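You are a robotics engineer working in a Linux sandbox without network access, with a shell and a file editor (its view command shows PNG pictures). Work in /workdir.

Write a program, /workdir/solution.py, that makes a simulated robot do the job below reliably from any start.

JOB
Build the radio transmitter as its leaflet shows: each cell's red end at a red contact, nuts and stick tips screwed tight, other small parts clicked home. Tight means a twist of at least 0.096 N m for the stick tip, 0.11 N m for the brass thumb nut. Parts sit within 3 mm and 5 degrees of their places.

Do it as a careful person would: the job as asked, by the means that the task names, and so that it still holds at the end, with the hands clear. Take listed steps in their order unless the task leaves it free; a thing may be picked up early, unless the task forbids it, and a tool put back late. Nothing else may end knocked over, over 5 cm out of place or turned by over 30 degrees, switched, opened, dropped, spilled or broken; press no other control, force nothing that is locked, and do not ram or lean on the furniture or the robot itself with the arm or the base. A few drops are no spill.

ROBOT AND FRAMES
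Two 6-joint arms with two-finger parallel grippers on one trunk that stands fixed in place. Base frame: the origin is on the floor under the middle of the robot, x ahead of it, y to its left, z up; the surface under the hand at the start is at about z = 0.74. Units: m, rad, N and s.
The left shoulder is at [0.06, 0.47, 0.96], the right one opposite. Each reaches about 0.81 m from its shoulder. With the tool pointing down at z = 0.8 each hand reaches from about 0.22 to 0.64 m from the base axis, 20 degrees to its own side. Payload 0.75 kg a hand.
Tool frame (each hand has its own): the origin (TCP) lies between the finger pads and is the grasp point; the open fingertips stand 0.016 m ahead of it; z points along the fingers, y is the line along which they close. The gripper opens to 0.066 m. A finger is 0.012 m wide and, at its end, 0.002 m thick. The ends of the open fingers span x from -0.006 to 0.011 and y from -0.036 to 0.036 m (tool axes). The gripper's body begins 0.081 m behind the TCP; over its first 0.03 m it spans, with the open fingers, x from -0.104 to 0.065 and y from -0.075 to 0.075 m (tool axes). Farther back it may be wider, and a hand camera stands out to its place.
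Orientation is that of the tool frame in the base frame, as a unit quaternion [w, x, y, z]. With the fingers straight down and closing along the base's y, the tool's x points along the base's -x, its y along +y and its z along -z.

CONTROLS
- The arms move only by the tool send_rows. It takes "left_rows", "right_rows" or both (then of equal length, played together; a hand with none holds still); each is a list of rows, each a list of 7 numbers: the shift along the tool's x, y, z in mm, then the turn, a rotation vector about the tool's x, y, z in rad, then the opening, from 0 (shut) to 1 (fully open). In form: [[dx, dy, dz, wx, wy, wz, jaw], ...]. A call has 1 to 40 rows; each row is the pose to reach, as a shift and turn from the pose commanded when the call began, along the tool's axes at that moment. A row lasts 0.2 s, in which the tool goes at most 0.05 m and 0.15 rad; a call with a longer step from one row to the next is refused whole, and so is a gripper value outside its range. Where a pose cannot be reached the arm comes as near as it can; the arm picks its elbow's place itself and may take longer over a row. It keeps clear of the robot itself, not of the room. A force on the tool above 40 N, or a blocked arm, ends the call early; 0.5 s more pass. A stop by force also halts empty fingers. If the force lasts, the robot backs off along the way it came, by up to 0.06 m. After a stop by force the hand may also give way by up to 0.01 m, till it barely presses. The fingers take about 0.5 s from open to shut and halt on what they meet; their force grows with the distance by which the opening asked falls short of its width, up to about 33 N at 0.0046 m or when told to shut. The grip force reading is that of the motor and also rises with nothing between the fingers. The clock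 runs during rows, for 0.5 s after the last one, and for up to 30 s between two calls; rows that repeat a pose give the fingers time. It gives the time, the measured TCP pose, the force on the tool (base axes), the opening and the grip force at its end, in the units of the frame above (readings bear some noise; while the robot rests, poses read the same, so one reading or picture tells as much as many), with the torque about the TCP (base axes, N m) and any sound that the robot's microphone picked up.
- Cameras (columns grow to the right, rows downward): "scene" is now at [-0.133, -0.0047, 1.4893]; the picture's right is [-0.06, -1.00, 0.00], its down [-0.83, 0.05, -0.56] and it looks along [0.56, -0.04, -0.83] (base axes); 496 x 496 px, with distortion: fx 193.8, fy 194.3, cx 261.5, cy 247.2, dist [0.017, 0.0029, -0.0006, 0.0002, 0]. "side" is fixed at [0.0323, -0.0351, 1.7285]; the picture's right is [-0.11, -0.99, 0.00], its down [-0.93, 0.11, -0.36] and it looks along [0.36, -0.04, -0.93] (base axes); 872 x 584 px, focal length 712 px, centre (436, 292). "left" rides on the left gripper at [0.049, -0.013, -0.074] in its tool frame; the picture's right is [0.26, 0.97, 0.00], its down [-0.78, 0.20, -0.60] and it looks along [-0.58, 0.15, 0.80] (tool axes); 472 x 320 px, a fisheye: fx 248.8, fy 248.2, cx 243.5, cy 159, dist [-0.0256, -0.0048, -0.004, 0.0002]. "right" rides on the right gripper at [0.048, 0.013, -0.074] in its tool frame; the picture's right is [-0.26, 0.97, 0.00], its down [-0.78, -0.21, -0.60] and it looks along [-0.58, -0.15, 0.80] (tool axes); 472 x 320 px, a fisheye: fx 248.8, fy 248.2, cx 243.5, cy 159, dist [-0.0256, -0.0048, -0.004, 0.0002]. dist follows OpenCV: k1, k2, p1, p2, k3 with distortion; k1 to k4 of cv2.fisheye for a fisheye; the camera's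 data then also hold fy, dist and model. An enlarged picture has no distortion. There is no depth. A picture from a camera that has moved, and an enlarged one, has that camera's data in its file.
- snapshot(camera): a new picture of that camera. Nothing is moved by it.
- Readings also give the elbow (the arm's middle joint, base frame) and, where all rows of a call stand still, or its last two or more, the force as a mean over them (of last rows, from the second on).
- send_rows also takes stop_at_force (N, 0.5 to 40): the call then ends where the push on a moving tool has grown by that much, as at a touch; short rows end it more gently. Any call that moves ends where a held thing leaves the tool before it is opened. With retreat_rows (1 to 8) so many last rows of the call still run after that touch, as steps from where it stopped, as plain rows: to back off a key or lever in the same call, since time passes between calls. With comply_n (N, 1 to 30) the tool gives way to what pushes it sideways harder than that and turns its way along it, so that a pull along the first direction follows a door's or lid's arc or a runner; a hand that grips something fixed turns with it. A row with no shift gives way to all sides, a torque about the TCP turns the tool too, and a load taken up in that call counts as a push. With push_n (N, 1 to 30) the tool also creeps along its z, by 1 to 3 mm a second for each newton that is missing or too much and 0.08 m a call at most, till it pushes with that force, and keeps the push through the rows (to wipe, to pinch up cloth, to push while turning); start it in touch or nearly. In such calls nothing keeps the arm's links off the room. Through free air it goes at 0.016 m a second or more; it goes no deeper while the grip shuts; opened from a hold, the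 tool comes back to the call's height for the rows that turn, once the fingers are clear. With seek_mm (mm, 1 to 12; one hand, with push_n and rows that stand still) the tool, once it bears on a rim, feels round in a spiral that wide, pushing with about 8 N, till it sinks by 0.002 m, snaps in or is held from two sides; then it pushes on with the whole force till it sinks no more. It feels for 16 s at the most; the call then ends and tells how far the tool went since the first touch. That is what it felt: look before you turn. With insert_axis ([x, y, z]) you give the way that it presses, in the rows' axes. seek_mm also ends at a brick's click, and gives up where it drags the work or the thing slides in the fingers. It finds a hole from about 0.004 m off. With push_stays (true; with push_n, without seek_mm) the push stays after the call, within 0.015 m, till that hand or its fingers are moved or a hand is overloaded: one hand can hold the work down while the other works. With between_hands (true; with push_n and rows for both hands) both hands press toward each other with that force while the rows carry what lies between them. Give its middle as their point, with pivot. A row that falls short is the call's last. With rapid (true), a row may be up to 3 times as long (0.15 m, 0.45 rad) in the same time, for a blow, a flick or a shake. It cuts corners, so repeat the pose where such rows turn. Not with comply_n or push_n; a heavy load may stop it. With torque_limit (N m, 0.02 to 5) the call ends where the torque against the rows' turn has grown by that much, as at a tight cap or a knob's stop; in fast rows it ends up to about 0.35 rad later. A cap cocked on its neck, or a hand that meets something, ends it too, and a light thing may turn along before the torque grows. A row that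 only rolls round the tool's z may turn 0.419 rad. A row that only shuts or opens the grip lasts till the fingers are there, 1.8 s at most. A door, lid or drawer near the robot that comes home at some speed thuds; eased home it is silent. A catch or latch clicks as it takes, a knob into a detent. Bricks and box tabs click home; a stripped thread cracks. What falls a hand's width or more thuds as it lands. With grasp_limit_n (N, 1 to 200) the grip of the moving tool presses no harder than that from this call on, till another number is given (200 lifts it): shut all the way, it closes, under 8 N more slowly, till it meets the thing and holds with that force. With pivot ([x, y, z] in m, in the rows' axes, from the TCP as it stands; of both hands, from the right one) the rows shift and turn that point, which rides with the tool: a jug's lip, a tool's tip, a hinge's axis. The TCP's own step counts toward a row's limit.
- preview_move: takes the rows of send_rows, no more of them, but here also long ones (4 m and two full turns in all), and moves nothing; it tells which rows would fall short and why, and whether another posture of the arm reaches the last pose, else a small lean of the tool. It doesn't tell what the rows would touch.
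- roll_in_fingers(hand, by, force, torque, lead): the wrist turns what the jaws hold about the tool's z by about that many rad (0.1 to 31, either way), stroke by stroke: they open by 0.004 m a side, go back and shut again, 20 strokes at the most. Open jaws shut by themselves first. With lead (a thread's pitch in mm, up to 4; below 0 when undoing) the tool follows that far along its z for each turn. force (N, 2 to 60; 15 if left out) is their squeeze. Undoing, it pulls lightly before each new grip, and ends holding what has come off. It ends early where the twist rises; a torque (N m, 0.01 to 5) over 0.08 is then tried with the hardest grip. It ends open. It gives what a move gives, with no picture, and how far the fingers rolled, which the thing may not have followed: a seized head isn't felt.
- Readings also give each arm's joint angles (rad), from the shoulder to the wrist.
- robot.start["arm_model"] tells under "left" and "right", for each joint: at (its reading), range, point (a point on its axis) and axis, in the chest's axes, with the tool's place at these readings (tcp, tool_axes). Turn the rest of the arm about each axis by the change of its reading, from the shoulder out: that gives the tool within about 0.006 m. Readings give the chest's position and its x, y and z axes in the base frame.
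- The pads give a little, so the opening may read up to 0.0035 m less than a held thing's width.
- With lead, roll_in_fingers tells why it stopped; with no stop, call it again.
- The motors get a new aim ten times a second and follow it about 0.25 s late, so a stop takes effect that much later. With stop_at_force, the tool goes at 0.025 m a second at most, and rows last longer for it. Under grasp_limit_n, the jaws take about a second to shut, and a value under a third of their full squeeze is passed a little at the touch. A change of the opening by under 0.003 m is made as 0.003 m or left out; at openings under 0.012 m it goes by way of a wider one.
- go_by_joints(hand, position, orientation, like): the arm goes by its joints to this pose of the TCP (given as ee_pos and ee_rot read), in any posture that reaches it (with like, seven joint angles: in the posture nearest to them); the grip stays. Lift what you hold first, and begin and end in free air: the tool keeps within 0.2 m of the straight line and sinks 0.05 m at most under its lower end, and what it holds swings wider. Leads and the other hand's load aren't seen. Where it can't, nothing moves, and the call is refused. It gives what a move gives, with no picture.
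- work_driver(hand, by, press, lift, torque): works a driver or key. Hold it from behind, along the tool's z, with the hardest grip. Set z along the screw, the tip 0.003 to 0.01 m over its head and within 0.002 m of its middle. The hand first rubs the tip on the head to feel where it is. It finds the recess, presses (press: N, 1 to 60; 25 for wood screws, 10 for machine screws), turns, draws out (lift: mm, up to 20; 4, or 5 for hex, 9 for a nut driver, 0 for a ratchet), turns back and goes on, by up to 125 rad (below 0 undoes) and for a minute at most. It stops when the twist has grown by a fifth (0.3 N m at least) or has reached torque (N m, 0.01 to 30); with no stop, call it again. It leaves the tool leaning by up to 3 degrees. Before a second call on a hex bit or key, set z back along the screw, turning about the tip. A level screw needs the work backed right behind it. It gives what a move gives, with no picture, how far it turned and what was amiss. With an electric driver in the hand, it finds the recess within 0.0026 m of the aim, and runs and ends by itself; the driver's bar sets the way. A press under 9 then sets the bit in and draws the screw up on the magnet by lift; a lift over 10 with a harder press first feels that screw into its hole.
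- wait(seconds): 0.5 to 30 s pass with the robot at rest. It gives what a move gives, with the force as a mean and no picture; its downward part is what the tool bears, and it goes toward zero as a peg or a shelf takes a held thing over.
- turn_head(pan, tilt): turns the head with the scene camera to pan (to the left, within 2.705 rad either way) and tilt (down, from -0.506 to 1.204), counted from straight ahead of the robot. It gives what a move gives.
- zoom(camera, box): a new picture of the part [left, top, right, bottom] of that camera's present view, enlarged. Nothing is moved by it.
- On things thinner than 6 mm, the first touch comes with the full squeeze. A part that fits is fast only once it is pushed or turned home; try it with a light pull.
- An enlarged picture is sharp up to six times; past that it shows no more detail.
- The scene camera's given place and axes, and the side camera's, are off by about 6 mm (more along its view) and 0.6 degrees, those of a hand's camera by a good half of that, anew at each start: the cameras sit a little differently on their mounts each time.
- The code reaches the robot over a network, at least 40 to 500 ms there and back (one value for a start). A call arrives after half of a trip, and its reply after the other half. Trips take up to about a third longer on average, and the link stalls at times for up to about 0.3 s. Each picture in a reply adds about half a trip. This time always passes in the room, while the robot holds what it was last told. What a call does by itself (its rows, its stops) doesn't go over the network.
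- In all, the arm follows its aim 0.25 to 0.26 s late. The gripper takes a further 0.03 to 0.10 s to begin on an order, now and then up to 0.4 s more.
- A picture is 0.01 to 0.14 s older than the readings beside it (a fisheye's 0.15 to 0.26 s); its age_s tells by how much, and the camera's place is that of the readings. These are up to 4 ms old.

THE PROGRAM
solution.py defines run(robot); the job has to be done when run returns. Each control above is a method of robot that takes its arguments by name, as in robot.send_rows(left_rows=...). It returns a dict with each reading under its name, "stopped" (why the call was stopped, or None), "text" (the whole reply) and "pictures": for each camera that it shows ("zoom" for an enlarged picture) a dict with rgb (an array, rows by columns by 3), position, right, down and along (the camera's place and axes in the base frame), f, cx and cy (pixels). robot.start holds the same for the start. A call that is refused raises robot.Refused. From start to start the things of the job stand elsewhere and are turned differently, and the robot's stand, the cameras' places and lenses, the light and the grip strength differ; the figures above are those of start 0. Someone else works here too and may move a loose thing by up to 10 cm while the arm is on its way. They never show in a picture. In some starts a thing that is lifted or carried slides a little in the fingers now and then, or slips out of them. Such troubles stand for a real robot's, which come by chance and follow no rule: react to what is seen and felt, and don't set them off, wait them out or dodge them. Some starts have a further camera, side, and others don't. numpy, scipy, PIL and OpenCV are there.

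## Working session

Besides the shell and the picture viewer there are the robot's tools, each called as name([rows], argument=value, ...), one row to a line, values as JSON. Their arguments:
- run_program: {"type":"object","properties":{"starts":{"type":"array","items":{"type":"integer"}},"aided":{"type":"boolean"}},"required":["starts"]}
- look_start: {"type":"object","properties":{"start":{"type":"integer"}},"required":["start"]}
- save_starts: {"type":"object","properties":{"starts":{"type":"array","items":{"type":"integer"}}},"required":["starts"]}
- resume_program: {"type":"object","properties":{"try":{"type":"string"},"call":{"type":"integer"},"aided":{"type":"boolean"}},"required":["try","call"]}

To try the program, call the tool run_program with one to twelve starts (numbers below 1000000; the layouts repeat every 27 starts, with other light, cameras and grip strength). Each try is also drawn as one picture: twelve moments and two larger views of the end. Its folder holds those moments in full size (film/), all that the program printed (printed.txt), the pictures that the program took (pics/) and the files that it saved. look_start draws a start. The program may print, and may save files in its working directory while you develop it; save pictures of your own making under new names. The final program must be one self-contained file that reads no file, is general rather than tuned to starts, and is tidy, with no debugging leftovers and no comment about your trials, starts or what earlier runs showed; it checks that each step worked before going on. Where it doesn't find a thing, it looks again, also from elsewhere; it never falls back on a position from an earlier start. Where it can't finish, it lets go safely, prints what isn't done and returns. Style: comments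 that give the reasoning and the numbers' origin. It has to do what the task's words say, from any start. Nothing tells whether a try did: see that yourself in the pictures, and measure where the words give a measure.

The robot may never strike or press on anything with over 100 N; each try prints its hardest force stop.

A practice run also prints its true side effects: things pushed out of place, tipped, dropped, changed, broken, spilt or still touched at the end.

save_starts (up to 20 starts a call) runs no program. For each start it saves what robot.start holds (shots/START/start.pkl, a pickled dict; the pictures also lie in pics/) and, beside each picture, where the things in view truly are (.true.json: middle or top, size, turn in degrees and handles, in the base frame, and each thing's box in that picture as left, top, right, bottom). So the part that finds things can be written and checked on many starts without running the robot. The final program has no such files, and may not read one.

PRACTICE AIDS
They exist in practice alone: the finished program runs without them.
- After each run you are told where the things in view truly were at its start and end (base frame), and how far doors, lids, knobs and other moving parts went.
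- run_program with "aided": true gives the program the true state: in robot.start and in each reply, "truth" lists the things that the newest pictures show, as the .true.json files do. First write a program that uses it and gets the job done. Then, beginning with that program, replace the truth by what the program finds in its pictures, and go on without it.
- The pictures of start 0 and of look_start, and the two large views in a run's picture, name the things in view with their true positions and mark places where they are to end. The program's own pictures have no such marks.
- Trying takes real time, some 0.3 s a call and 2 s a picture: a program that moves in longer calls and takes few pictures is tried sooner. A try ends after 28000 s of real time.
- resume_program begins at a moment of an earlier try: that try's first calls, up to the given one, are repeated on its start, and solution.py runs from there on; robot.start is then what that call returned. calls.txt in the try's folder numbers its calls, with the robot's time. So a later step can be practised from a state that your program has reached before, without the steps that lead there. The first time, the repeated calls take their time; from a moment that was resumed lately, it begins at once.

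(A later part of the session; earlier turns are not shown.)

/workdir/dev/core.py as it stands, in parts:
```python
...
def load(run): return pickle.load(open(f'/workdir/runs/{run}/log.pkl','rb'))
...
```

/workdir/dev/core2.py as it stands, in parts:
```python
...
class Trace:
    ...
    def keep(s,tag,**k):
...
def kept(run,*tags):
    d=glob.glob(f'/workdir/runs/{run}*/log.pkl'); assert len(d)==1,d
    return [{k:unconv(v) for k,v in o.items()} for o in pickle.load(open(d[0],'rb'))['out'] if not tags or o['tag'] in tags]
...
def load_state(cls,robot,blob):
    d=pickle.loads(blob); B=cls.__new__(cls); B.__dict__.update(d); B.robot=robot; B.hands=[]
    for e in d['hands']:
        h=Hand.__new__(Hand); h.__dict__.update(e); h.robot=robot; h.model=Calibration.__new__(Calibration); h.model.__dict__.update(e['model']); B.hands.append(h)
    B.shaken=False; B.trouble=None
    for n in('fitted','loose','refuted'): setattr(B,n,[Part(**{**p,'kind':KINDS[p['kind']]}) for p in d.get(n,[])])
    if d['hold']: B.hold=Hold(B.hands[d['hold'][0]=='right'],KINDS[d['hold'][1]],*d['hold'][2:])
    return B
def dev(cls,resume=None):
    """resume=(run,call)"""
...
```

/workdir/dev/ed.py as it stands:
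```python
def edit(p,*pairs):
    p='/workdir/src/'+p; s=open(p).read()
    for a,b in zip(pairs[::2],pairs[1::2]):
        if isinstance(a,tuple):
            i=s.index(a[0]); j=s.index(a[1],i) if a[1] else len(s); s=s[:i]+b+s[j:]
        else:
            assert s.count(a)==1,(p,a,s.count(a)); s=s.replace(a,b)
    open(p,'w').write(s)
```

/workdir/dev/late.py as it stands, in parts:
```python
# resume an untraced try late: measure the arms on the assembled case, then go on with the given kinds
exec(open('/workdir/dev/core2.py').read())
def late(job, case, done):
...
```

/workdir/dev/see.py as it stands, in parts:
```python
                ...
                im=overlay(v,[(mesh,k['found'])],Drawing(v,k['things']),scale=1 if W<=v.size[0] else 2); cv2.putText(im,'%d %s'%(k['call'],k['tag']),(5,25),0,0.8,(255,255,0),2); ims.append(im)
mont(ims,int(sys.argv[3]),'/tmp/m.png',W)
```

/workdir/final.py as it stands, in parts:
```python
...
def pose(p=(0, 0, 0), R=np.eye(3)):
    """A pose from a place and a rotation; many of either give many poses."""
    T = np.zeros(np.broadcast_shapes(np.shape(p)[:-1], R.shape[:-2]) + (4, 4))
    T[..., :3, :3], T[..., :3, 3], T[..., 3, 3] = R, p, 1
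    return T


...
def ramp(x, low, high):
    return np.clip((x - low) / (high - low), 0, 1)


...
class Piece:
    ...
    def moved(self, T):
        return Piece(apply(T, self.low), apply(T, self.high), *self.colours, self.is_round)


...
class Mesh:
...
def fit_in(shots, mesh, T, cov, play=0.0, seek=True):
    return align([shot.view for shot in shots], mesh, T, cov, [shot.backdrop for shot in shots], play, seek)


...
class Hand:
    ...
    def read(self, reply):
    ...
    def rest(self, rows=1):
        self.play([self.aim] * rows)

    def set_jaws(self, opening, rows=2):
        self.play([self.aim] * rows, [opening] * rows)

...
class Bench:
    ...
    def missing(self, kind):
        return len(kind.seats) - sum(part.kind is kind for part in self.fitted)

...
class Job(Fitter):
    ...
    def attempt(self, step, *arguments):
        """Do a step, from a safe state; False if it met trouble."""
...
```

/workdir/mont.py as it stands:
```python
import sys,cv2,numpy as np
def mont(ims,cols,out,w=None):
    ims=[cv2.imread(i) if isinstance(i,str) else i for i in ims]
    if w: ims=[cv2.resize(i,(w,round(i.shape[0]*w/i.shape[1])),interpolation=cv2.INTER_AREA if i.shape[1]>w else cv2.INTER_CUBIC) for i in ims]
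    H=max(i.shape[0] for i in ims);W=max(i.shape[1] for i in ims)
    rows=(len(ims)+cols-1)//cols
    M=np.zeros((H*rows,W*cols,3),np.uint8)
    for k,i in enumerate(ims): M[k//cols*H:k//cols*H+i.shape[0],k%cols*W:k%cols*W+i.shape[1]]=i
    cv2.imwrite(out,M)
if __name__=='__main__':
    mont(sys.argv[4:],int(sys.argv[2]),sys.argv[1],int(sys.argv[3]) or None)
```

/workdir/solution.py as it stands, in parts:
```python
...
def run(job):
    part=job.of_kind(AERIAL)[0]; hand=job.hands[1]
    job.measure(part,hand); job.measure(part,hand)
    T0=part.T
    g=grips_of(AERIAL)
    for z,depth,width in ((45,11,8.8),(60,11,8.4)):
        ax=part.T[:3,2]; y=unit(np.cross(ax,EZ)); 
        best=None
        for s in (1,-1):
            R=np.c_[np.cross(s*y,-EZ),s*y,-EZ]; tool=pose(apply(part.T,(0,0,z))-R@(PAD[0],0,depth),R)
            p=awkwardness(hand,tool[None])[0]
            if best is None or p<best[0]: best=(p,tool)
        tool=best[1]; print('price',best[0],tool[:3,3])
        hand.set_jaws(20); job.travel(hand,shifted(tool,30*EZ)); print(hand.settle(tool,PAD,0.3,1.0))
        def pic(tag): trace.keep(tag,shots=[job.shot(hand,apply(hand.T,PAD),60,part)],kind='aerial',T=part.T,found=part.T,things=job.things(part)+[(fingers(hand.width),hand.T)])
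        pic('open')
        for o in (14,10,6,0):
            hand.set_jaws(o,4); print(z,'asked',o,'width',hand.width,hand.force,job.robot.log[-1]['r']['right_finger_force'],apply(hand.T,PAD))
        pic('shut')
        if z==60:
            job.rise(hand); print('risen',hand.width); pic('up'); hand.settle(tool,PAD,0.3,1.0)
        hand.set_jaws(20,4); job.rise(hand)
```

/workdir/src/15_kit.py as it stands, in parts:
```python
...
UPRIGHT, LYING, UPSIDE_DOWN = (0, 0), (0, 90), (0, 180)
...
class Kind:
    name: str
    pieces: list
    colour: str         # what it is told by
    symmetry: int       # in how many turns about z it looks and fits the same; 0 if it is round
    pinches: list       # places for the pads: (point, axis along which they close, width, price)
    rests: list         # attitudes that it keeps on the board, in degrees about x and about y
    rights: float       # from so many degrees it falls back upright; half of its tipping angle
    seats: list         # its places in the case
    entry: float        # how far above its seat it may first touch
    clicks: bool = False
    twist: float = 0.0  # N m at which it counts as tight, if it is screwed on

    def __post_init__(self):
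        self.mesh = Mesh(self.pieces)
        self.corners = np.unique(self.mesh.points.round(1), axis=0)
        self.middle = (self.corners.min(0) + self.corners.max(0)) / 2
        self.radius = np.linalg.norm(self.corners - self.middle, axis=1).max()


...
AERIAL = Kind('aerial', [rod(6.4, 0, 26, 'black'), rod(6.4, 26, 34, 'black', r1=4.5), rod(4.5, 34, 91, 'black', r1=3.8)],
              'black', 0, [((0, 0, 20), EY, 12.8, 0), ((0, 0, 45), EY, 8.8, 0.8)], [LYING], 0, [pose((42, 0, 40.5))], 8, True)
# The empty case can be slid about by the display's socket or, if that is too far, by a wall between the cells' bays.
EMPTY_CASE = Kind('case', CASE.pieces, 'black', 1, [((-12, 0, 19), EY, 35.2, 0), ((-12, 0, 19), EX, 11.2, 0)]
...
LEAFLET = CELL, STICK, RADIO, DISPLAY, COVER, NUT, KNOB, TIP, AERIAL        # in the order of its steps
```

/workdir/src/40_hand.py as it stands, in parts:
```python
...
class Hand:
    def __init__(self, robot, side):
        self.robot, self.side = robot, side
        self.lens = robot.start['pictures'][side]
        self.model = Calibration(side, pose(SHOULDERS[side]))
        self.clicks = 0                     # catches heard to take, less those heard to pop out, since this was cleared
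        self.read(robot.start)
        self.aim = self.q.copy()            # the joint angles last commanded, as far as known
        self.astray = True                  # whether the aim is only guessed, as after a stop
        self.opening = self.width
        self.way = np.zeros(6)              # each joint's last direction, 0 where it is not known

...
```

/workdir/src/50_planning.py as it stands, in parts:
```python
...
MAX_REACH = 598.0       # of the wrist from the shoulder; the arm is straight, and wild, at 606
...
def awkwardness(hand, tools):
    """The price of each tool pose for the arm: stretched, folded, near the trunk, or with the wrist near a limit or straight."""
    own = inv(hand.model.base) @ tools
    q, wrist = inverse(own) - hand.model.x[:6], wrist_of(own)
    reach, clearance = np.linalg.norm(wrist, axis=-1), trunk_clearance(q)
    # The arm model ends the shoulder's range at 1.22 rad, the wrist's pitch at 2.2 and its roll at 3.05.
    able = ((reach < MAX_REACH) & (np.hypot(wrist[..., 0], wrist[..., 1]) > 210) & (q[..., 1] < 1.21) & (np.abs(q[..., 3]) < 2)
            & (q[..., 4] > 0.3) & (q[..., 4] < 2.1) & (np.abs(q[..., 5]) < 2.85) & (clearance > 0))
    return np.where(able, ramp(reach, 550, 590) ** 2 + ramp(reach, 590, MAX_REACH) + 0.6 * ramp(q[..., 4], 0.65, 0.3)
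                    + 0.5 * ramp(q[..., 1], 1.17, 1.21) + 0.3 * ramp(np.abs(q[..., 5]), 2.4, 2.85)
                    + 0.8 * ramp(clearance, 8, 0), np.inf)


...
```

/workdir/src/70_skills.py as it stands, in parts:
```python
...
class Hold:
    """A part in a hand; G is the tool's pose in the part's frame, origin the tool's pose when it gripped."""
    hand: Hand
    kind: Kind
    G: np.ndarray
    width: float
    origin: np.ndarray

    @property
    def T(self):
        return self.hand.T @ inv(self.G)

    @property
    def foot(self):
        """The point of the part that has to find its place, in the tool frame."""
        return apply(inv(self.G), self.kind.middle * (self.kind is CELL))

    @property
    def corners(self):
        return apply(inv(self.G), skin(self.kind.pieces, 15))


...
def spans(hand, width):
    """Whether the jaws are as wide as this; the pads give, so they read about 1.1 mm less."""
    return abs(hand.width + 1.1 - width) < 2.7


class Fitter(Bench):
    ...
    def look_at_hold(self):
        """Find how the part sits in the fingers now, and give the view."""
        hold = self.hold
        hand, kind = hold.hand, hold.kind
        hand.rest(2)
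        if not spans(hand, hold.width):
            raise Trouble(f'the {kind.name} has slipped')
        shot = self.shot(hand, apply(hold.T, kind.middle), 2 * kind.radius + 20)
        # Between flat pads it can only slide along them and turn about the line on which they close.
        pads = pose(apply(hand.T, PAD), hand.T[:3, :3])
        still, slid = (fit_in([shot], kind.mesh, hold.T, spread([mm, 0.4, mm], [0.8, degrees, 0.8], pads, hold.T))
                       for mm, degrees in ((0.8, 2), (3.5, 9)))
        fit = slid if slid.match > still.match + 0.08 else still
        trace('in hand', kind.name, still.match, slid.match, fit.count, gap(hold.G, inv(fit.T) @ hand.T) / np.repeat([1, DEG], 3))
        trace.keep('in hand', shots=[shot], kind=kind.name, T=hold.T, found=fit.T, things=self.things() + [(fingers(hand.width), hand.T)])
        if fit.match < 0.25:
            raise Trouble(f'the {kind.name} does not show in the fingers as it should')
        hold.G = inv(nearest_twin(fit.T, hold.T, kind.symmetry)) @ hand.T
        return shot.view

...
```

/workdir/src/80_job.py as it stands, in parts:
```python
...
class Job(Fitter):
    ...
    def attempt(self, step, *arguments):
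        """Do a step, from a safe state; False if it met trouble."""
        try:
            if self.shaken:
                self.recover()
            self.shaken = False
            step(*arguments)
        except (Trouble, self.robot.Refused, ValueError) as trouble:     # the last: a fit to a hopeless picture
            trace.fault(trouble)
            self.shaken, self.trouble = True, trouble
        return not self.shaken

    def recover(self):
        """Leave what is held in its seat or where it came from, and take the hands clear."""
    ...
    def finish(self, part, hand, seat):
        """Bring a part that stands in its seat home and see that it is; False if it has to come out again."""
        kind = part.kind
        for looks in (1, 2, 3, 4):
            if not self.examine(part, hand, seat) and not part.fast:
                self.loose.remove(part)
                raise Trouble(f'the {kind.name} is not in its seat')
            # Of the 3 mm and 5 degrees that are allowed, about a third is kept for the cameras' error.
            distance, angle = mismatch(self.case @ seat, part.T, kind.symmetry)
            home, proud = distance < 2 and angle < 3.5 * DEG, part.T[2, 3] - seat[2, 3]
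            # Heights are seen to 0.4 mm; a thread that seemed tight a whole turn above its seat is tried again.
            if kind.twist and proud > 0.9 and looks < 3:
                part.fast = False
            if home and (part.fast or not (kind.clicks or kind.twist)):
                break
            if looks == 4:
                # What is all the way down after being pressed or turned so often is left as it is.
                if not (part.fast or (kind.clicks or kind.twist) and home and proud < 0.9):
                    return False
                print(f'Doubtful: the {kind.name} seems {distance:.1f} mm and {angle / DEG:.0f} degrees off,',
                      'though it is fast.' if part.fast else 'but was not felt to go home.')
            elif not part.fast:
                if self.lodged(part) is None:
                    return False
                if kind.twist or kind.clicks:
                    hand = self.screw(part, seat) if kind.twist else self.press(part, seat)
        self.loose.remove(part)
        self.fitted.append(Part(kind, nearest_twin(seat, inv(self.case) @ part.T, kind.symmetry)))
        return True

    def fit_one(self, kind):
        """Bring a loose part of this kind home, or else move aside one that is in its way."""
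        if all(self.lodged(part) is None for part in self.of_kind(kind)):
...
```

resume_program(try="056_start409", call=2558)

```text
start 409: the program crashed; ended at 4215 s after 34 calls; force stops 0; side effects: radio aerial is still touched; picture: runs/057_start409/film.png
truly, at the start (base frame, m): stick unit middle [0.592, -0.149, 0.776], turned 18.0 degrees; stick unit middle [0.58, -0.267, 0.776], turned -94.0 degrees; transmitter cover middle [0.479, 0.205, 0.773], turned 1.0 degrees; lithium cell middle [0.34, 0.097, 0.757], turned -36.0 degrees; stick tip middle [0.294, -0.181, 0.755], turned 35.0 degrees; trim knob middle [0.425, -0.143, 0.756], turned 23.0 degrees; brass thumb nut middle [0.311, -0.288, 0.754], turned -160.0 degrees; lithium cell middle [0.36, 0.195, 0.757], turned 90.0 degrees; stick tip middle [0.362, -0.247, 0.755], turned 149.0 degrees; trim knob middle [0.263, -0.14, 0.749], turned -90.0 degrees; brass thumb nut middle [0.481, -0.286, 0.754], turned -169.0 degrees; display module middle [0.516, -0.227, 0.757], turned 53.0 degrees; radio module middle [0.587, 0.026, 0.76], turned -72.0 degrees; transmitter aerial middle [0.435, -0.275, 0.794], turned -90.0 degrees; grey project board middle [0.455, -0.02, 0.75], turned -90.0 degrees; transmitter case middle [0.485, -0.02, 0.773], turned -90.0 degrees
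truly, at the end (base frame, m): stick unit middle [0.481, 0.025, 0.782], turned -91.0 degrees; stick unit middle [0.48, -0.078, 0.782], turned -92.0 degrees; transmitter cover middle [0.474, -0.026, 0.779], turned -91.0 degrees; stick tip middle [0.481, 0.025, 0.814], turned -83.0 degrees; trim knob middle [0.525, -0.075, 0.797], turned -50.0 degrees; brass thumb nut middle [0.479, -0.11, 0.794], turned 114.0 degrees; stick tip middle [0.48, -0.078, 0.814], turned 101.0 degrees; trim knob middle [0.526, 0.021, 0.797], turned 53.0 degrees; brass thumb nut middle [0.481, 0.058, 0.794], turned 80.0 degrees; display module middle [0.462, -0.026, 0.773], turned -90.0 degrees; radio module middle [0.516, -0.027, 0.776], turned -90.0 degrees; transmitter aerial middle [0.432, -0.23, 0.76], turned 39.0 degrees; transmitter case middle [0.474, -0.026, 0.773], turned -91.0 degrees; grey project board middle [0.455, -0.02, 0.75], turned -90.0 degrees; dusting brush middle [0.34, 0.465, 0.783], turned -90.0 degrees; folded club t-shirt middle [0.438, -0.463, 0.75], turned -91.0 degrees
price 0.0 [ -54.05 -215.56   26.4 ]
[-0.3   0.24 -0.29]
45 asked 14 width 13.700000000000001 [-1.28 -0.84  0.73] 0.1 [ -54.8  -211.74   17.22]
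45 asked 10 width 9.5 [ 0.13 -0.19  1.1 ] 0.1 [ -53.91 -210.75   17.08]
calls 153 real 24 s
Traceback (most recent call last):
  File "<string>", line 72, in run
  File "solution.py", line 20, in run
    hand.set_jaws(o,4); print(z,'asked',o,'width',hand.width,hand.force,job.robot.log[-1]['r']['right_finger_force'],apply(hand.T,PAD))
    ~~~~~~~~~~~~~^^^^^
  File "/workdir/src/40_hand.py", line 293, in set_jaws
    self.play([self.aim] * rows, [opening] * rows)
    ~~~~~~~~~^^^^^^^^^^^^^^^^^^^^^^^^^^^^^^^^^^^^^
  File "/workdir/src/40_hand.py", line 186, in play
    raise Trouble(f'the {self.side} arm was stopped: {reply["stopped"] or "out of reach"}')
<run_path>.Trouble: the right arm was stopped: stopped in row 3 (right hand): the held thing left the tool; the commanded pose is now the measured one
```

```bash
cd /workdir && python3 - <<'EOF'
s=open('solution.py').read()
s=s.replace("            hand.set_jaws(o,4); print(","            try: hand.set_jaws(o,4)\n            except Trouble as e: print(e); hand.aim=aim0.copy()\n            pic('o%d'%o); print(").replace("        pic('open')\n","        pic('open'); aim0=hand.aim.copy()\n").replace("(14,10,6,0)","(10,0)").replace("        pic('shut')\n","")
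open('solution.py','w').write(s)
EOF
```

```text
(no output)
```

resume_program(try="056_start409", call=2558)

```text
start 409: the program crashed; ended at 4210 s after 31 calls; force stops 0; side effects: none; picture: runs/058_start409/film.png
truly, at the start (base frame, m): stick unit middle [0.592, -0.149, 0.776], turned 18.0 degrees; stick unit middle [0.58, -0.267, 0.776], turned -94.0 degrees; transmitter cover middle [0.479, 0.205, 0.773], turned 1.0 degrees; lithium cell middle [0.34, 0.097, 0.757], turned -36.0 degrees; stick tip middle [0.294, -0.181, 0.755], turned 35.0 degrees; trim knob middle [0.425, -0.143, 0.756], turned 23.0 degrees; brass thumb nut middle [0.311, -0.288, 0.754], turned -160.0 degrees; lithium cell middle [0.36, 0.195, 0.757], turned 90.0 degrees; stick tip middle [0.362, -0.247, 0.755], turned 149.0 degrees; trim knob middle [0.263, -0.14, 0.749], turned -90.0 degrees; brass thumb nut middle [0.481, -0.286, 0.754], turned -169.0 degrees; display module middle [0.516, -0.227, 0.757], turned 53.0 degrees; radio module middle [0.587, 0.026, 0.76], turned -72.0 degrees; transmitter aerial middle [0.435, -0.275, 0.794], turned -90.0 degrees; grey project board middle [0.455, -0.02, 0.75], turned -90.0 degrees; transmitter case middle [0.485, -0.02, 0.773], turned -90.0 degrees
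truly, at the end (base frame, m): stick unit middle [0.481, 0.025, 0.782], turned -91.0 degrees; stick unit middle [0.48, -0.078, 0.782], turned -92.0 degrees; transmitter cover middle [0.474, -0.026, 0.779], turned -91.0 degrees; stick tip middle [0.481, 0.025, 0.814], turned -83.0 degrees; trim knob middle [0.525, -0.075, 0.797], turned -50.0 degrees; brass thumb nut middle [0.479, -0.11, 0.794], turned 114.0 degrees; stick tip middle [0.48, -0.078, 0.814], turned 101.0 degrees; trim knob middle [0.526, 0.021, 0.797], turned 53.0 degrees; brass thumb nut middle [0.481, 0.058, 0.794], turned 80.0 degrees; display module middle [0.462, -0.026, 0.773], turned -90.0 degrees; radio module middle [0.516, -0.027, 0.776], turned -90.0 degrees; transmitter aerial middle [0.432, -0.23, 0.76], turned 40.0 degrees; transmitter case middle [0.474, -0.026, 0.773], turned -91.0 degrees; grey project board middle [0.455, -0.02, 0.75], turned -90.0 degrees; folded club t-shirt middle [0.438, -0.463, 0.75], turned -91.0 degrees; dusting brush middle [0.34, 0.465, 0.783], turned -90.0 degrees
price 0.0 [ -53.95 -215.64   26.91]
[-0.2  -0.17  0.55]
calls 150 real 24 s
Traceback (most recent call last):
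  File "<string>", line 72, in run
  File "solution.py", line 22, in run
    pic('o%d'%o); print(z,'asked',o,'width',hand.width,hand.force,job.robot.log[-1]['r']['right_finger_force'],apply(hand.T,PAD))
                                                                  ~~~~~~~~~~~~~~~~~~~~~~^^^^^^^^^^^^^^^^^^^^^^
KeyError: 'right_finger_force'
```

```bash
cd /workdir && sed -i "s/job.robot.log\[-1\]\['r'\]\['right_finger_force'\]/job.robot.log[-2]['r']['right_finger_force']/" solution.py
```

```text
(no output)
```

resume_program(try="056_start409", call=2558)

```text
start 409: the program ran to its end; ended at 4241 s after 57 calls; force stops 0; side effects: none; picture: runs/059_start409/film.png
truly, at the start (base frame, m): stick unit middle [0.592, -0.149, 0.776], turned 18.0 degrees; stick unit middle [0.58, -0.267, 0.776], turned -94.0 degrees; transmitter cover middle [0.479, 0.205, 0.773], turned 1.0 degrees; lithium cell middle [0.34, 0.097, 0.757], turned -36.0 degrees; stick tip middle [0.294, -0.181, 0.755], turned 35.0 degrees; trim knob middle [0.425, -0.143, 0.756], turned 23.0 degrees; brass thumb nut middle [0.311, -0.288, 0.754], turned -160.0 degrees; lithium cell middle [0.36, 0.195, 0.757], turned 90.0 degrees; stick tip middle [0.362, -0.247, 0.755], turned 149.0 degrees; trim knob middle [0.263, -0.14, 0.749], turned -90.0 degrees; brass thumb nut middle [0.481, -0.286, 0.754], turned -169.0 degrees; display module middle [0.516, -0.227, 0.757], turned 53.0 degrees; radio module middle [0.587, 0.026, 0.76], turned -72.0 degrees; transmitter aerial middle [0.435, -0.275, 0.794], turned -90.0 degrees; grey project board middle [0.455, -0.02, 0.75], turned -90.0 degrees; transmitter case middle [0.485, -0.02, 0.773], turned -90.0 degrees
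truly, at the end (base frame, m): stick unit middle [0.481, 0.025, 0.782], turned -91.0 degrees; stick unit middle [0.48, -0.078, 0.782], turned -92.0 degrees; transmitter cover middle [0.474, -0.026, 0.779], turned -91.0 degrees; stick tip middle [0.481, 0.025, 0.814], turned -83.0 degrees; trim knob middle [0.525, -0.075, 0.797], turned -50.0 degrees; brass thumb nut middle [0.479, -0.11, 0.794], turned 114.0 degrees; stick tip middle [0.48, -0.078, 0.814], turned 101.0 degrees; trim knob middle [0.526, 0.021, 0.797], turned 53.0 degrees; brass thumb nut middle [0.481, 0.058, 0.794], turned 80.0 degrees; display module middle [0.462, -0.026, 0.773], turned -90.0 degrees; radio module middle [0.516, -0.027, 0.776], turned -90.0 degrees; transmitter aerial middle [0.432, -0.231, 0.76], turned 40.0 degrees; transmitter case middle [0.474, -0.026, 0.773], turned -91.0 degrees; grey project board middle [0.455, -0.02, 0.75], turned -90.0 degrees; dusting brush middle [0.34, 0.465, 0.783], turned -90.0 degrees; folded club t-shirt middle [0.438, -0.463, 0.75], turned -91.0 degrees
price 0.0 [ -54.65 -214.81   23.05]
[ 0.04 -0.04 -0.38]
45 asked 10 width 9.5 [0.56 0.42 0.95] 0.0 [ -54.83 -212.38   13.69]
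45 asked 0 width 4.6 [1.34 0.87 1.48] 33.4 [ -55.11 -212.43   13.42]
price 0.0 [ -55.86 -200.16   20.06]
[-0.6  -0.14  0.53]
60 asked 10 width 9.2 [-0.02 -0.17  1.21] 0.2 [ -57.02 -196.6    11.45]
60 asked 0 width 4.3 [0.64 0.15 2.83] 32.9 [ -56.68 -196.44   11.4 ]
risen 4.3
calls 176 real 41 s
```

```bash
cd /workdir && python3 - <<'EOF'
exec(open('/workdir/dev/core2.py').read())
ims=[]
for o in kept('059_start409','open','o10','o0','up'):
    v=o['shots'][0].get('view') if isinstance(o['shots'][0],dict) else o['shots'][0]
    im=(255*(v.rgb/255.)**0.5).astype(np.uint8); im=cv2.resize(im,(360,360)); cv2.putText(im,o['tag'],(4,16),0,0.55,(255,255,0),2); ims.append(im)
while len(ims)%4: ims.append(ims[0]*0)
cv2.imwrite('/tmp/m.png',np.vstack([np.hstack(ims[i:i+4]) for i in range(0,len(ims),4)])[...,::-1])
EOF
```

```text
(no output)
```

View /tmp/m.png

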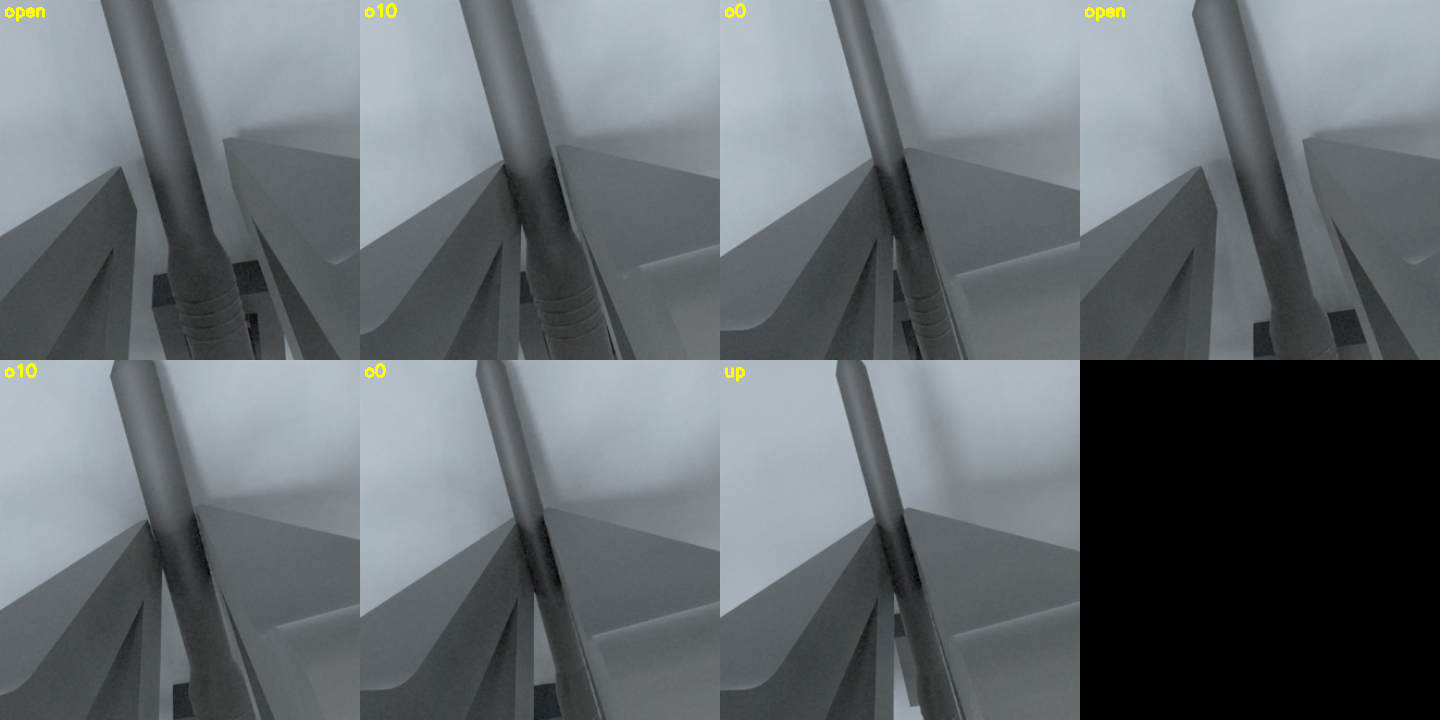

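```bash
cd /workdir && sed -n '95,182p' src/10_geometry.py; grep -n "spans(" src/*.py
```

```text
    C = np.diag(np.r_[np.ones(3) * mm, np.ones(3) * degrees * DEG] ** 2)
    if frame is None:
        return C
    carry = np.eye(6)
    carry[:3, 3:] = skew(frame[:3, 3] - T[:3, 3])
    A = carry @ np.kron(np.eye(2), frame[:3, :3])
    return A @ C @ A.T


# ----------------------------------------------------------------------------------------------
# Shapes: a mesh is a list of convex pieces, which can be drawn and have edges to look for.
# ----------------------------------------------------------------------------------------------

# The kit's colours, as the cameras show them on a level face.
PAINTS = dict(table=(190, 195, 195), board=(112, 128, 148), wood=(140, 105, 60), mat=(55, 115, 95),
              black=(52, 54, 62), hole=(25, 26, 30), metal=(170, 175, 185), white=(235, 238, 240),
              green=(45, 125, 75), teal=(50, 145, 145), lime=(180, 215, 160), blue=(70, 118, 205),
              purple=(125, 85, 200), red=(190, 40, 40), orange=(250, 165, 95), gold=(205, 180, 70),
              brass=(150, 120, 45), bore=(70, 60, 30), chrome=(250, 250, 255))
PAINT = {name: number for number, name in enumerate(PAINTS)}


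class Piece:
    """The convex solid between a lower and an upper ring of points (counter-clockwise from above).

    On a round piece the edges between the side faces count only where they form the outline.
    """

    def __init__(self, low, high, colour, top=None, bottom=None, is_round=False):
        self.low, self.high, self.is_round = np.array(low, float), np.array(high, float), is_round
        self.colours = colour, top or colour, bottom or colour

    def moved(self, T):
        return Piece(apply(T, self.low), apply(T, self.high), *self.colours, self.is_round)


def ring(points, z):
    return np.c_[points, np.full(len(points), z)]


def oblong(x, y, dx, dy, z):
    return ring(np.array([[-1, -1], [1, -1], [1, 1], [-1, 1]]) * [dx / 2, dy / 2] + [x, y], z)


def block(x, y, dx, dy, z0, z1, colour, top=None):
    return Piece(oblong(x, y, dx, dy, z0), oblong(x, y, dx, dy, z1), colour, top)


def rod(r, z0, z1, colour, at=(0, 0), r1=None, sides=24, top=None, bottom=None, phase=0.0):
    a = phase + np.arange(sides) * 2 * np.pi / sides
    circle = np.c_[np.cos(a), np.sin(a)]
    return Piece(ring(circle * r + at, z0), ring(circle * (r if r1 is None else r1) + at, z1),
                 colour, top, bottom, sides > 8)


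def fence(x, y, dx, dy, wall, z0, z1, colour):
    """Four walls round an opening of dx by dy."""
    return ([block(x + s * (dx + wall) / 2, y, wall, dy + 2 * wall, z0, z1, colour) for s in (-1, 1)]
            + [block(x, y + s * (dy + wall) / 2, dx, wall, z0, z1, colour) for s in (-1, 1)])


class Mesh:
    def __init__(self, pieces):
        self.pieces = pieces
        self.faces, colours, ends, sides, smooth = [], [], [], [], []
        for piece in pieces:
            low, high, n, k = piece.low, piece.high, len(piece.low), len(self.faces)
            self.faces += [high, low[::-1]]
            colours += [piece.colours[1], piece.colours[2]] + [piece.colours[0]] * n
            for i in range(n):
                j = (i + 1) % n
                self.faces.append(np.array([low[i], low[j], high[j], high[i]]))
                ends += [(high[i], high[j]), (low[i], low[j]), (low[j], high[j])]
                sides += [(k + 2 + i, k), (k + 2 + i, k + 1), (k + 2 + i, k + 2 + j)]
                smooth += [False, False, piece.is_round]
        self.paints, self.ends = np.array([PAINT[c] for c in colours]), np.array(ends)
        self.colours = np.array([PAINTS[c] for c in colours], np.float32)
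        self.sides, self.smooth = np.array(sides), np.array(smooth)
        self.normals = np.array([unit(np.cross(f[len(f) // 2] - f[0], f[3 * len(f) // 4] - f[len(f) // 4]))
                                 for f in self.faces])
        self.levels = np.array([n @ f.mean(0) for n, f in zip(self.normals, self.faces)])
        self.points = np.vstack(self.faces)
        self.first = np.cumsum([0] + [len(f) for f in self.faces])

    def contains(self, points):
        outside = points @ self.normals.T > self.levels
        starts = np.cumsum([0] + [len(piece.low) + 2 for piece in self.pieces[:-1]])
        return ~np.logical_or.reduceat(outside, starts, axis=1).all(1)
src/70_skills.py:45:def spans(hand, width):
src/70_skills.py:86:        if not spans(hand, width):
src/70_skills.py:89:        if not spans(hand, width):
src/70_skills.py:109:        if not spans(hand, hold.width):
```

```bash
cd /workdir && python3 - <<'EOF'
exec(open('dev/ed.py').read())
edit('15_kit.py',
"    twist: float = 0.0  # N m at which it counts as tight, if it is screwed on\n",
"    twist: float = 0.0  # N m at which it counts as tight, if it is screwed on\n    gives: float = 0.0  # the share of its width by which the grip may flatten it, if it is rubber\n",
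"""              'black', 0, [((0, 0, 20), EY, 12.8, 0), ((0, 0, 45), EY, 8.8, 0.8)], [LYING], 0, [pose((42, 0, 40.5))], 8, True)
""",
"""              'black', 0, [((0, 0, 20), EY, 12.8, 0), ((0, 0, 45), EY, 8.8, 0.8)], [LYING], 0, [pose((42, 0, 40.5))], 8, True,
              gives=0.35)
""")
edit('70_skills.py',
'''    @property
    def foot(self):''',
'''    @property
    def mesh(self):
        """The part's shape between the pads, which may have flattened it."""
        flattened, closing = np.clip(1 - (self.hand.width + 1.1) / self.width, 0, self.kind.gives), self.G[:3, 1]
        return Mesh([piece.moved(pose(R=np.eye(3) - flattened * np.outer(closing, closing))) for piece in self.kind.pieces])

    @property
    def foot(self):''',
'def spans(hand, width):', 'def spans(hand, kind, width):',
'Whether the jaws are as wide as this; the pads give', 'Whether the jaws are as wide as they would be on this part; the pads give',
'    return abs(hand.width + 1.1 - width) < 2.7', '    return (1 - kind.gives) * width - 2.7 < hand.width + 1.1 < width + 2.7',
'''        if not spans(hand, width):
            hand.rest(3)''', '''        if not spans(hand, kind, width):
            hand.rest(3)''',
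'''        if not spans(hand, width):
            raise''', '''        if not spans(hand, kind, width):
            raise''',
'if not spans(hand, hold.width):', 'if not spans(hand, kind, hold.width):',
'still, slid = (fit_in([shot], kind.mesh, hold.T,', 'still, slid = (fit_in([shot], hold.mesh, hold.T,',
"trace.keep('in hand', shots=[shot], kind=kind.name,", "trace.keep('in hand', shots=[shot], mesh=hold.mesh,")
EOF
cat > solution.py <<'EOF'
exec(open('/workdir/dev/core2.py').read())
@dev(Job, resume=('056_start409',119))
def run(job):
    for _ in range(4):
        if job.missing(AERIAL): job.attempt(job.fit_one,AERIAL)
    any(job.attempt(job.park) for _ in range(3))
    print([(k.name,job.missing(k)) for k in LEAFLET if job.missing(k)] or 'built', job.trouble)
EOF
```

```text
(no output)
```

resume_program(try="056_start409", call=2558)

```text
start 409: the program ran to its end; ended at 4261 s after 70 calls; force stops 0; side effects: none; picture: runs/060_start409/film.png
truly, at the start (base frame, m): stick unit middle [0.592, -0.149, 0.776], turned 18.0 degrees; stick unit middle [0.58, -0.267, 0.776], turned -94.0 degrees; transmitter cover middle [0.479, 0.205, 0.773], turned 1.0 degrees; lithium cell middle [0.34, 0.097, 0.757], turned -36.0 degrees; stick tip middle [0.294, -0.181, 0.755], turned 35.0 degrees; trim knob middle [0.425, -0.143, 0.756], turned 23.0 degrees; brass thumb nut middle [0.311, -0.288, 0.754], turned -160.0 degrees; lithium cell middle [0.36, 0.195, 0.757], turned 90.0 degrees; stick tip middle [0.362, -0.247, 0.755], turned 149.0 degrees; trim knob middle [0.263, -0.14, 0.749], turned -90.0 degrees; brass thumb nut middle [0.481, -0.286, 0.754], turned -169.0 degrees; display module middle [0.516, -0.227, 0.757], turned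 53.0 degrees; radio module middle [0.587, 0.026, 0.76], turned -72.0 degrees; transmitter aerial middle [0.435, -0.275, 0.794], turned -90.0 degrees; grey project board middle [0.455, -0.02, 0.75], turned -90.0 degrees; transmitter case middle [0.485, -0.02, 0.773], turned -90.0 degrees
truly, at the end (base frame, m): stick unit middle [0.481, 0.025, 0.782], turned -91.0 degrees; stick unit middle [0.479, -0.078, 0.782], turned -92.0 degrees; transmitter cover middle [0.474, -0.026, 0.779], turned -91.0 degrees; stick tip middle [0.481, 0.025, 0.814], turned -83.0 degrees; trim knob middle [0.524, -0.075, 0.797], turned -50.0 degrees; brass thumb nut middle [0.479, -0.11, 0.794], turned 114.0 degrees; stick tip middle [0.479, -0.078, 0.814], turned 101.0 degrees; trim knob middle [0.526, 0.021, 0.797], turned 53.0 degrees; brass thumb nut middle [0.481, 0.058, 0.794], turned 80.0 degrees; display module middle [0.462, -0.026, 0.773], turned -90.0 degrees; radio module middle [0.516, -0.027, 0.776], turned -90.0 degrees; transmitter aerial middle [0.516, -0.027, 0.835], turned -164.0 degrees; dusting brush middle [0.34, 0.465, 0.783], turned -90.0 degrees; alcohol bottle middle [0.445, 0.47, 0.788], turned -90.0 degrees; flux jar middle [0.345, 0.365, 0.765], turned -90.0 degrees; folded club t-shirt middle [0.43, -0.468, 0.771], turned -89.0 degrees
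built None
calls 189 real 52 s
```

```bash
cd /workdir && cut -c1-170 runs/060_start409/trace.txt | head -90
```

```text
 122 overview case 0.92 [ 0.2  -0.34  0.01  0.    0.    0.01]
 122 == state aerial 3s
 122 options [(0.7, [-71, -208, 37], 0, 0)]
 129 measure aerial 2 1.60 0.66 [ -54.44 -210.41    9.78] [-0.08  0.98 -0.2 ]
 129 grip 3.95 right [ -53.   -227.66   26.17] [ 0.06 -0.75 -0.66] 12.80
 136 last look aerial 0.83 175 0.26 [-0.86  0.43  0.16] [ 1.11  0.02 -0.4 ]
 141 settled 4 [0.5  0.78 0.41] 0.90
 142 gripped 7.10 12.80
 145 in hand aerial 0.85 0.82 143 [-0.52  0.26 -0.05  0.6   0.43 -0.02]
 145 release 1.81 True [30.99 -6.73 40.5 ] [0. 0. 1.] [ 0.8  -0.02 -0.6 ]
 152 in hand aerial 0.91 0.88 180 [-0.82 -0.11 -0.09 -0.13 -0.37  0.05]
 154 in hand aerial 0.89 0.89 188 [-0.12 -0.04 -0.42 -0.08  0.19  0.04]
 155 case 0.86 605 [-0.18  0.38 -0.24] [0.04 0.09 0.24]
 162 settled 6 [0.4  0.03 0.48] 0.80
 163 sink [ 0.58 -0.12 11.04] [-0.08  0.18  0.13] [-1.7 -0.4  0.8] 0
 164 sink [ 1.   -0.57 10.89] [-0.09  0.19  0.1 ] [ 0.2 -0.5  0.5] 0
 165 sink [ 0.68 -0.9   8.98] [-0.24  0.28  0.12] [-1.  -1.1  1.3] 0
 166 sink [-0.52 -0.65  6.12] [-0.49  0.43  0.26] [-2.2 -2.2  1.1] 0
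 167 sink [-0.27 -0.54  5.42] [-0.42  0.5   0.35] [-1.4 -1.2  0.8] 0
 168 sink [-0.4  -0.66  2.98] [-0.56  0.6   0.38] [-2.  -2.9  1.1] 0
 169 sink [ 0.32 -0.04  2.83] [-0.54  0.66  0.73] [-3.5 -3.   4.5] 0
 170 push 8 [ 0.27 -0.51  2.7 ] [ 1.21  1.92 11.38] 11.30
 171    >> heard: snap
 171 push 11 [-0.12 -0.41  1.58] [-1.18 -2.01 13.73] 11.30
 180 case 0.79 1400 [ 0.65 -1.11 -0.03] [ 0.13 -0.12 -0.07]
 185 case 0.79 1400 [-0.49  0.74  0.24] [ 0.06  0.07 -0.1 ]
 185 examined aerial 0.74 350 [-0.18  0.04  0.07 -0.16  0.15 -0.  ]
```

```bash
cd /workdir && python3 - <<'EOF'
exec(open('dev/ed.py').read())
edit('40_hand.py',
"        self.read(robot.start)\n",
"        self.mishaps = []                   # where the tool was when steps met trouble, since the last part was fitted\n        self.read(robot.start)\n")
edit('50_planning.py',
"""    return np.where(able, ramp(reach, 550, 590) ** 2 + ramp(reach, 590, MAX_REACH) + 0.6 * ramp(q[..., 4], 0.65, 0.3)
                    + 0.5 * ramp(q[..., 1], 1.17, 1.21) + 0.3 * ramp(np.abs(q[..., 5]), 2.4, 2.85)
                    + 0.8 * ramp(clearance, 8, 0), np.inf)
""",
"""    price = (ramp(reach, 550, 590) ** 2 + ramp(reach, 590, MAX_REACH) + 0.6 * ramp(q[..., 4], 0.65, 0.3)
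             + 0.5 * ramp(q[..., 1], 1.17, 1.21) + 0.3 * ramp(np.abs(q[..., 5]), 2.4, 2.85) + 0.8 * ramp(clearance, 8, 0))
    # Each mishap makes poses dearer that are within about 15 mm and 25 degrees of it, so that other ways get tried.
    for T in hand.mishaps:
        turn_squared = 3 - np.einsum('...ij,ij', tools[..., :3, :3], T[:3, :3])
        price += 0.6 * np.exp(-turn_squared / (25 * DEG) ** 2 - np.sum((tools[..., :2, 3] - T[:2, 3]) ** 2, -1) / 15 ** 2)
    return np.where(able, price, np.inf)
""")
edit('80_job.py',
"            self.shaken, self.trouble = True, trouble\n",
"            self.shaken, self.trouble = True, trouble\n            for hand in self.hands:\n                hand.mishaps.append(hand.T)\n",
"kind.symmetry)))\n        return True\n",
"kind.symmetry)))\n        for hand in self.hands:\n            hand.mishaps.clear()\n        return True\n")
s=open('dev/core2.py').read()
s=s.replace("h.robot=robot; h.model=","h.__dict__.setdefault('mishaps',[]); h.robot=robot; h.model=")
open('dev/core2.py','w').write(s)
EOF
grep -n "awkwardness(" src/*.py | cut -c1-150; python3 - <<'EOF'
import glob,cv2,json,numpy as np
fs=sorted(glob.glob('/workdir/runs/054_start324/pics/*_zoom.png'),key=lambda f:int(f.split('/')[-1].split('_')[0]))
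out=[]
for f in fs:
    n=int(f.split('/')[-1].split('_')[0])
    if 500<n<1000:
        c=json.load(open(f[:-3]+'json'))
        if c['position'][2]<1.3:
            im=cv2.imread(f).astype(int); m=im[150:320,150:320]; b,g,r=m[...,0],m[...,1],m[...,2]
            out.append((n,round(float(((g>r+8)&(g>b+20)&(r>90)).mean()),2)))
print([o for o in out if o[1]>0.03])
EOF
```

```text
src/50_planning.py:79:def awkwardness(hand, tools):
src/50_planning.py:149:    arm = np.array([awkwardness(hand, tools) for hand in hands])
src/50_planning.py:267:    price = awkwardness(hand, poses @ G) + terrain.crowding(poses @ G, hand_shape(round(width + 9)))
src/50_planning.py:303:    prices = np.array([price + awkwardness(hand, tools) for hand in hands])
src/60_bench.py:111:        price = awkwardness(hand, tools) + 2 * ramp(slant, least_slant * DEG, (least_slant - 25) * DEG)
src/60_bench.py:112:        price += np.linalg.norm(eyes - point, axis=1) / 200 + np.where(np.isinf(awkwardness(hand, pose(-20 * EX) @ tools)), 3, 0)
[(647, 0.32), (657, 0.64), (678, 0.56), (680, 0.65), (681, 0.07), (711, 0.37), (712, 0.05), (718, 0.39), (719, 0.05), (725, 0.33), (726, 0.04), (733, 0.35), (734, 0.04), (742, 0.42), (743, 0.06), (749, 0.26), (753, 0.29), (754, 0.04), (758, 0.26), (759, 0.04), (807, 0.07), (871, 0.04), (879, 0.04)]
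```

```bash
cd /workdir && python3 - <<'EOF'
import cv2,numpy as np
ns=[680,711,718,725,733,742,753,758]
ims=[]
for n in ns:
    im=cv2.imread(f'runs/054_start324/pics/{n}_zoom.png'); im=(255*(im/255.)**0.7).astype(np.uint8)
    im=cv2.resize(im,(340,340),interpolation=cv2.INTER_AREA); cv2.putText(im,str(n),(4,16),0,0.55,(255,255,0),2); ims.append(im)
cv2.imwrite('/tmp/m.png',np.vstack([np.hstack(ims[i:i+4]) for i in range(0,8,4)]))
EOF
cat runs/0[45]*/trace.txt | grep "examined display" | awk '{print $4,$5,$6,$7,$8,$9,$10,$11,$12,$13}' | tr -d '[]' | awk '{a=sqrt($6*$6+$7*$7+$8*$8); printf "%.1f ", a}'
```

```text
2.0 3.4 3.5 1.6 0.9 1.5 0.1 2.2 1.7 1.0 0.7 1.7 0.8 2.3 1.5 0.4 1.0 0.7 1.6 0.7 0.3 1.7 1.0 0.8 3.0 1.4 0.1 0.4 0.9 0.3 1.4 0.4 0.8 8.8 13.7 3.3 2.3 1.8 2.6 0.9 0.7 0.5 0.5 0.8 1.3 0.9 0.7 0.4 0.4 0.8 
```

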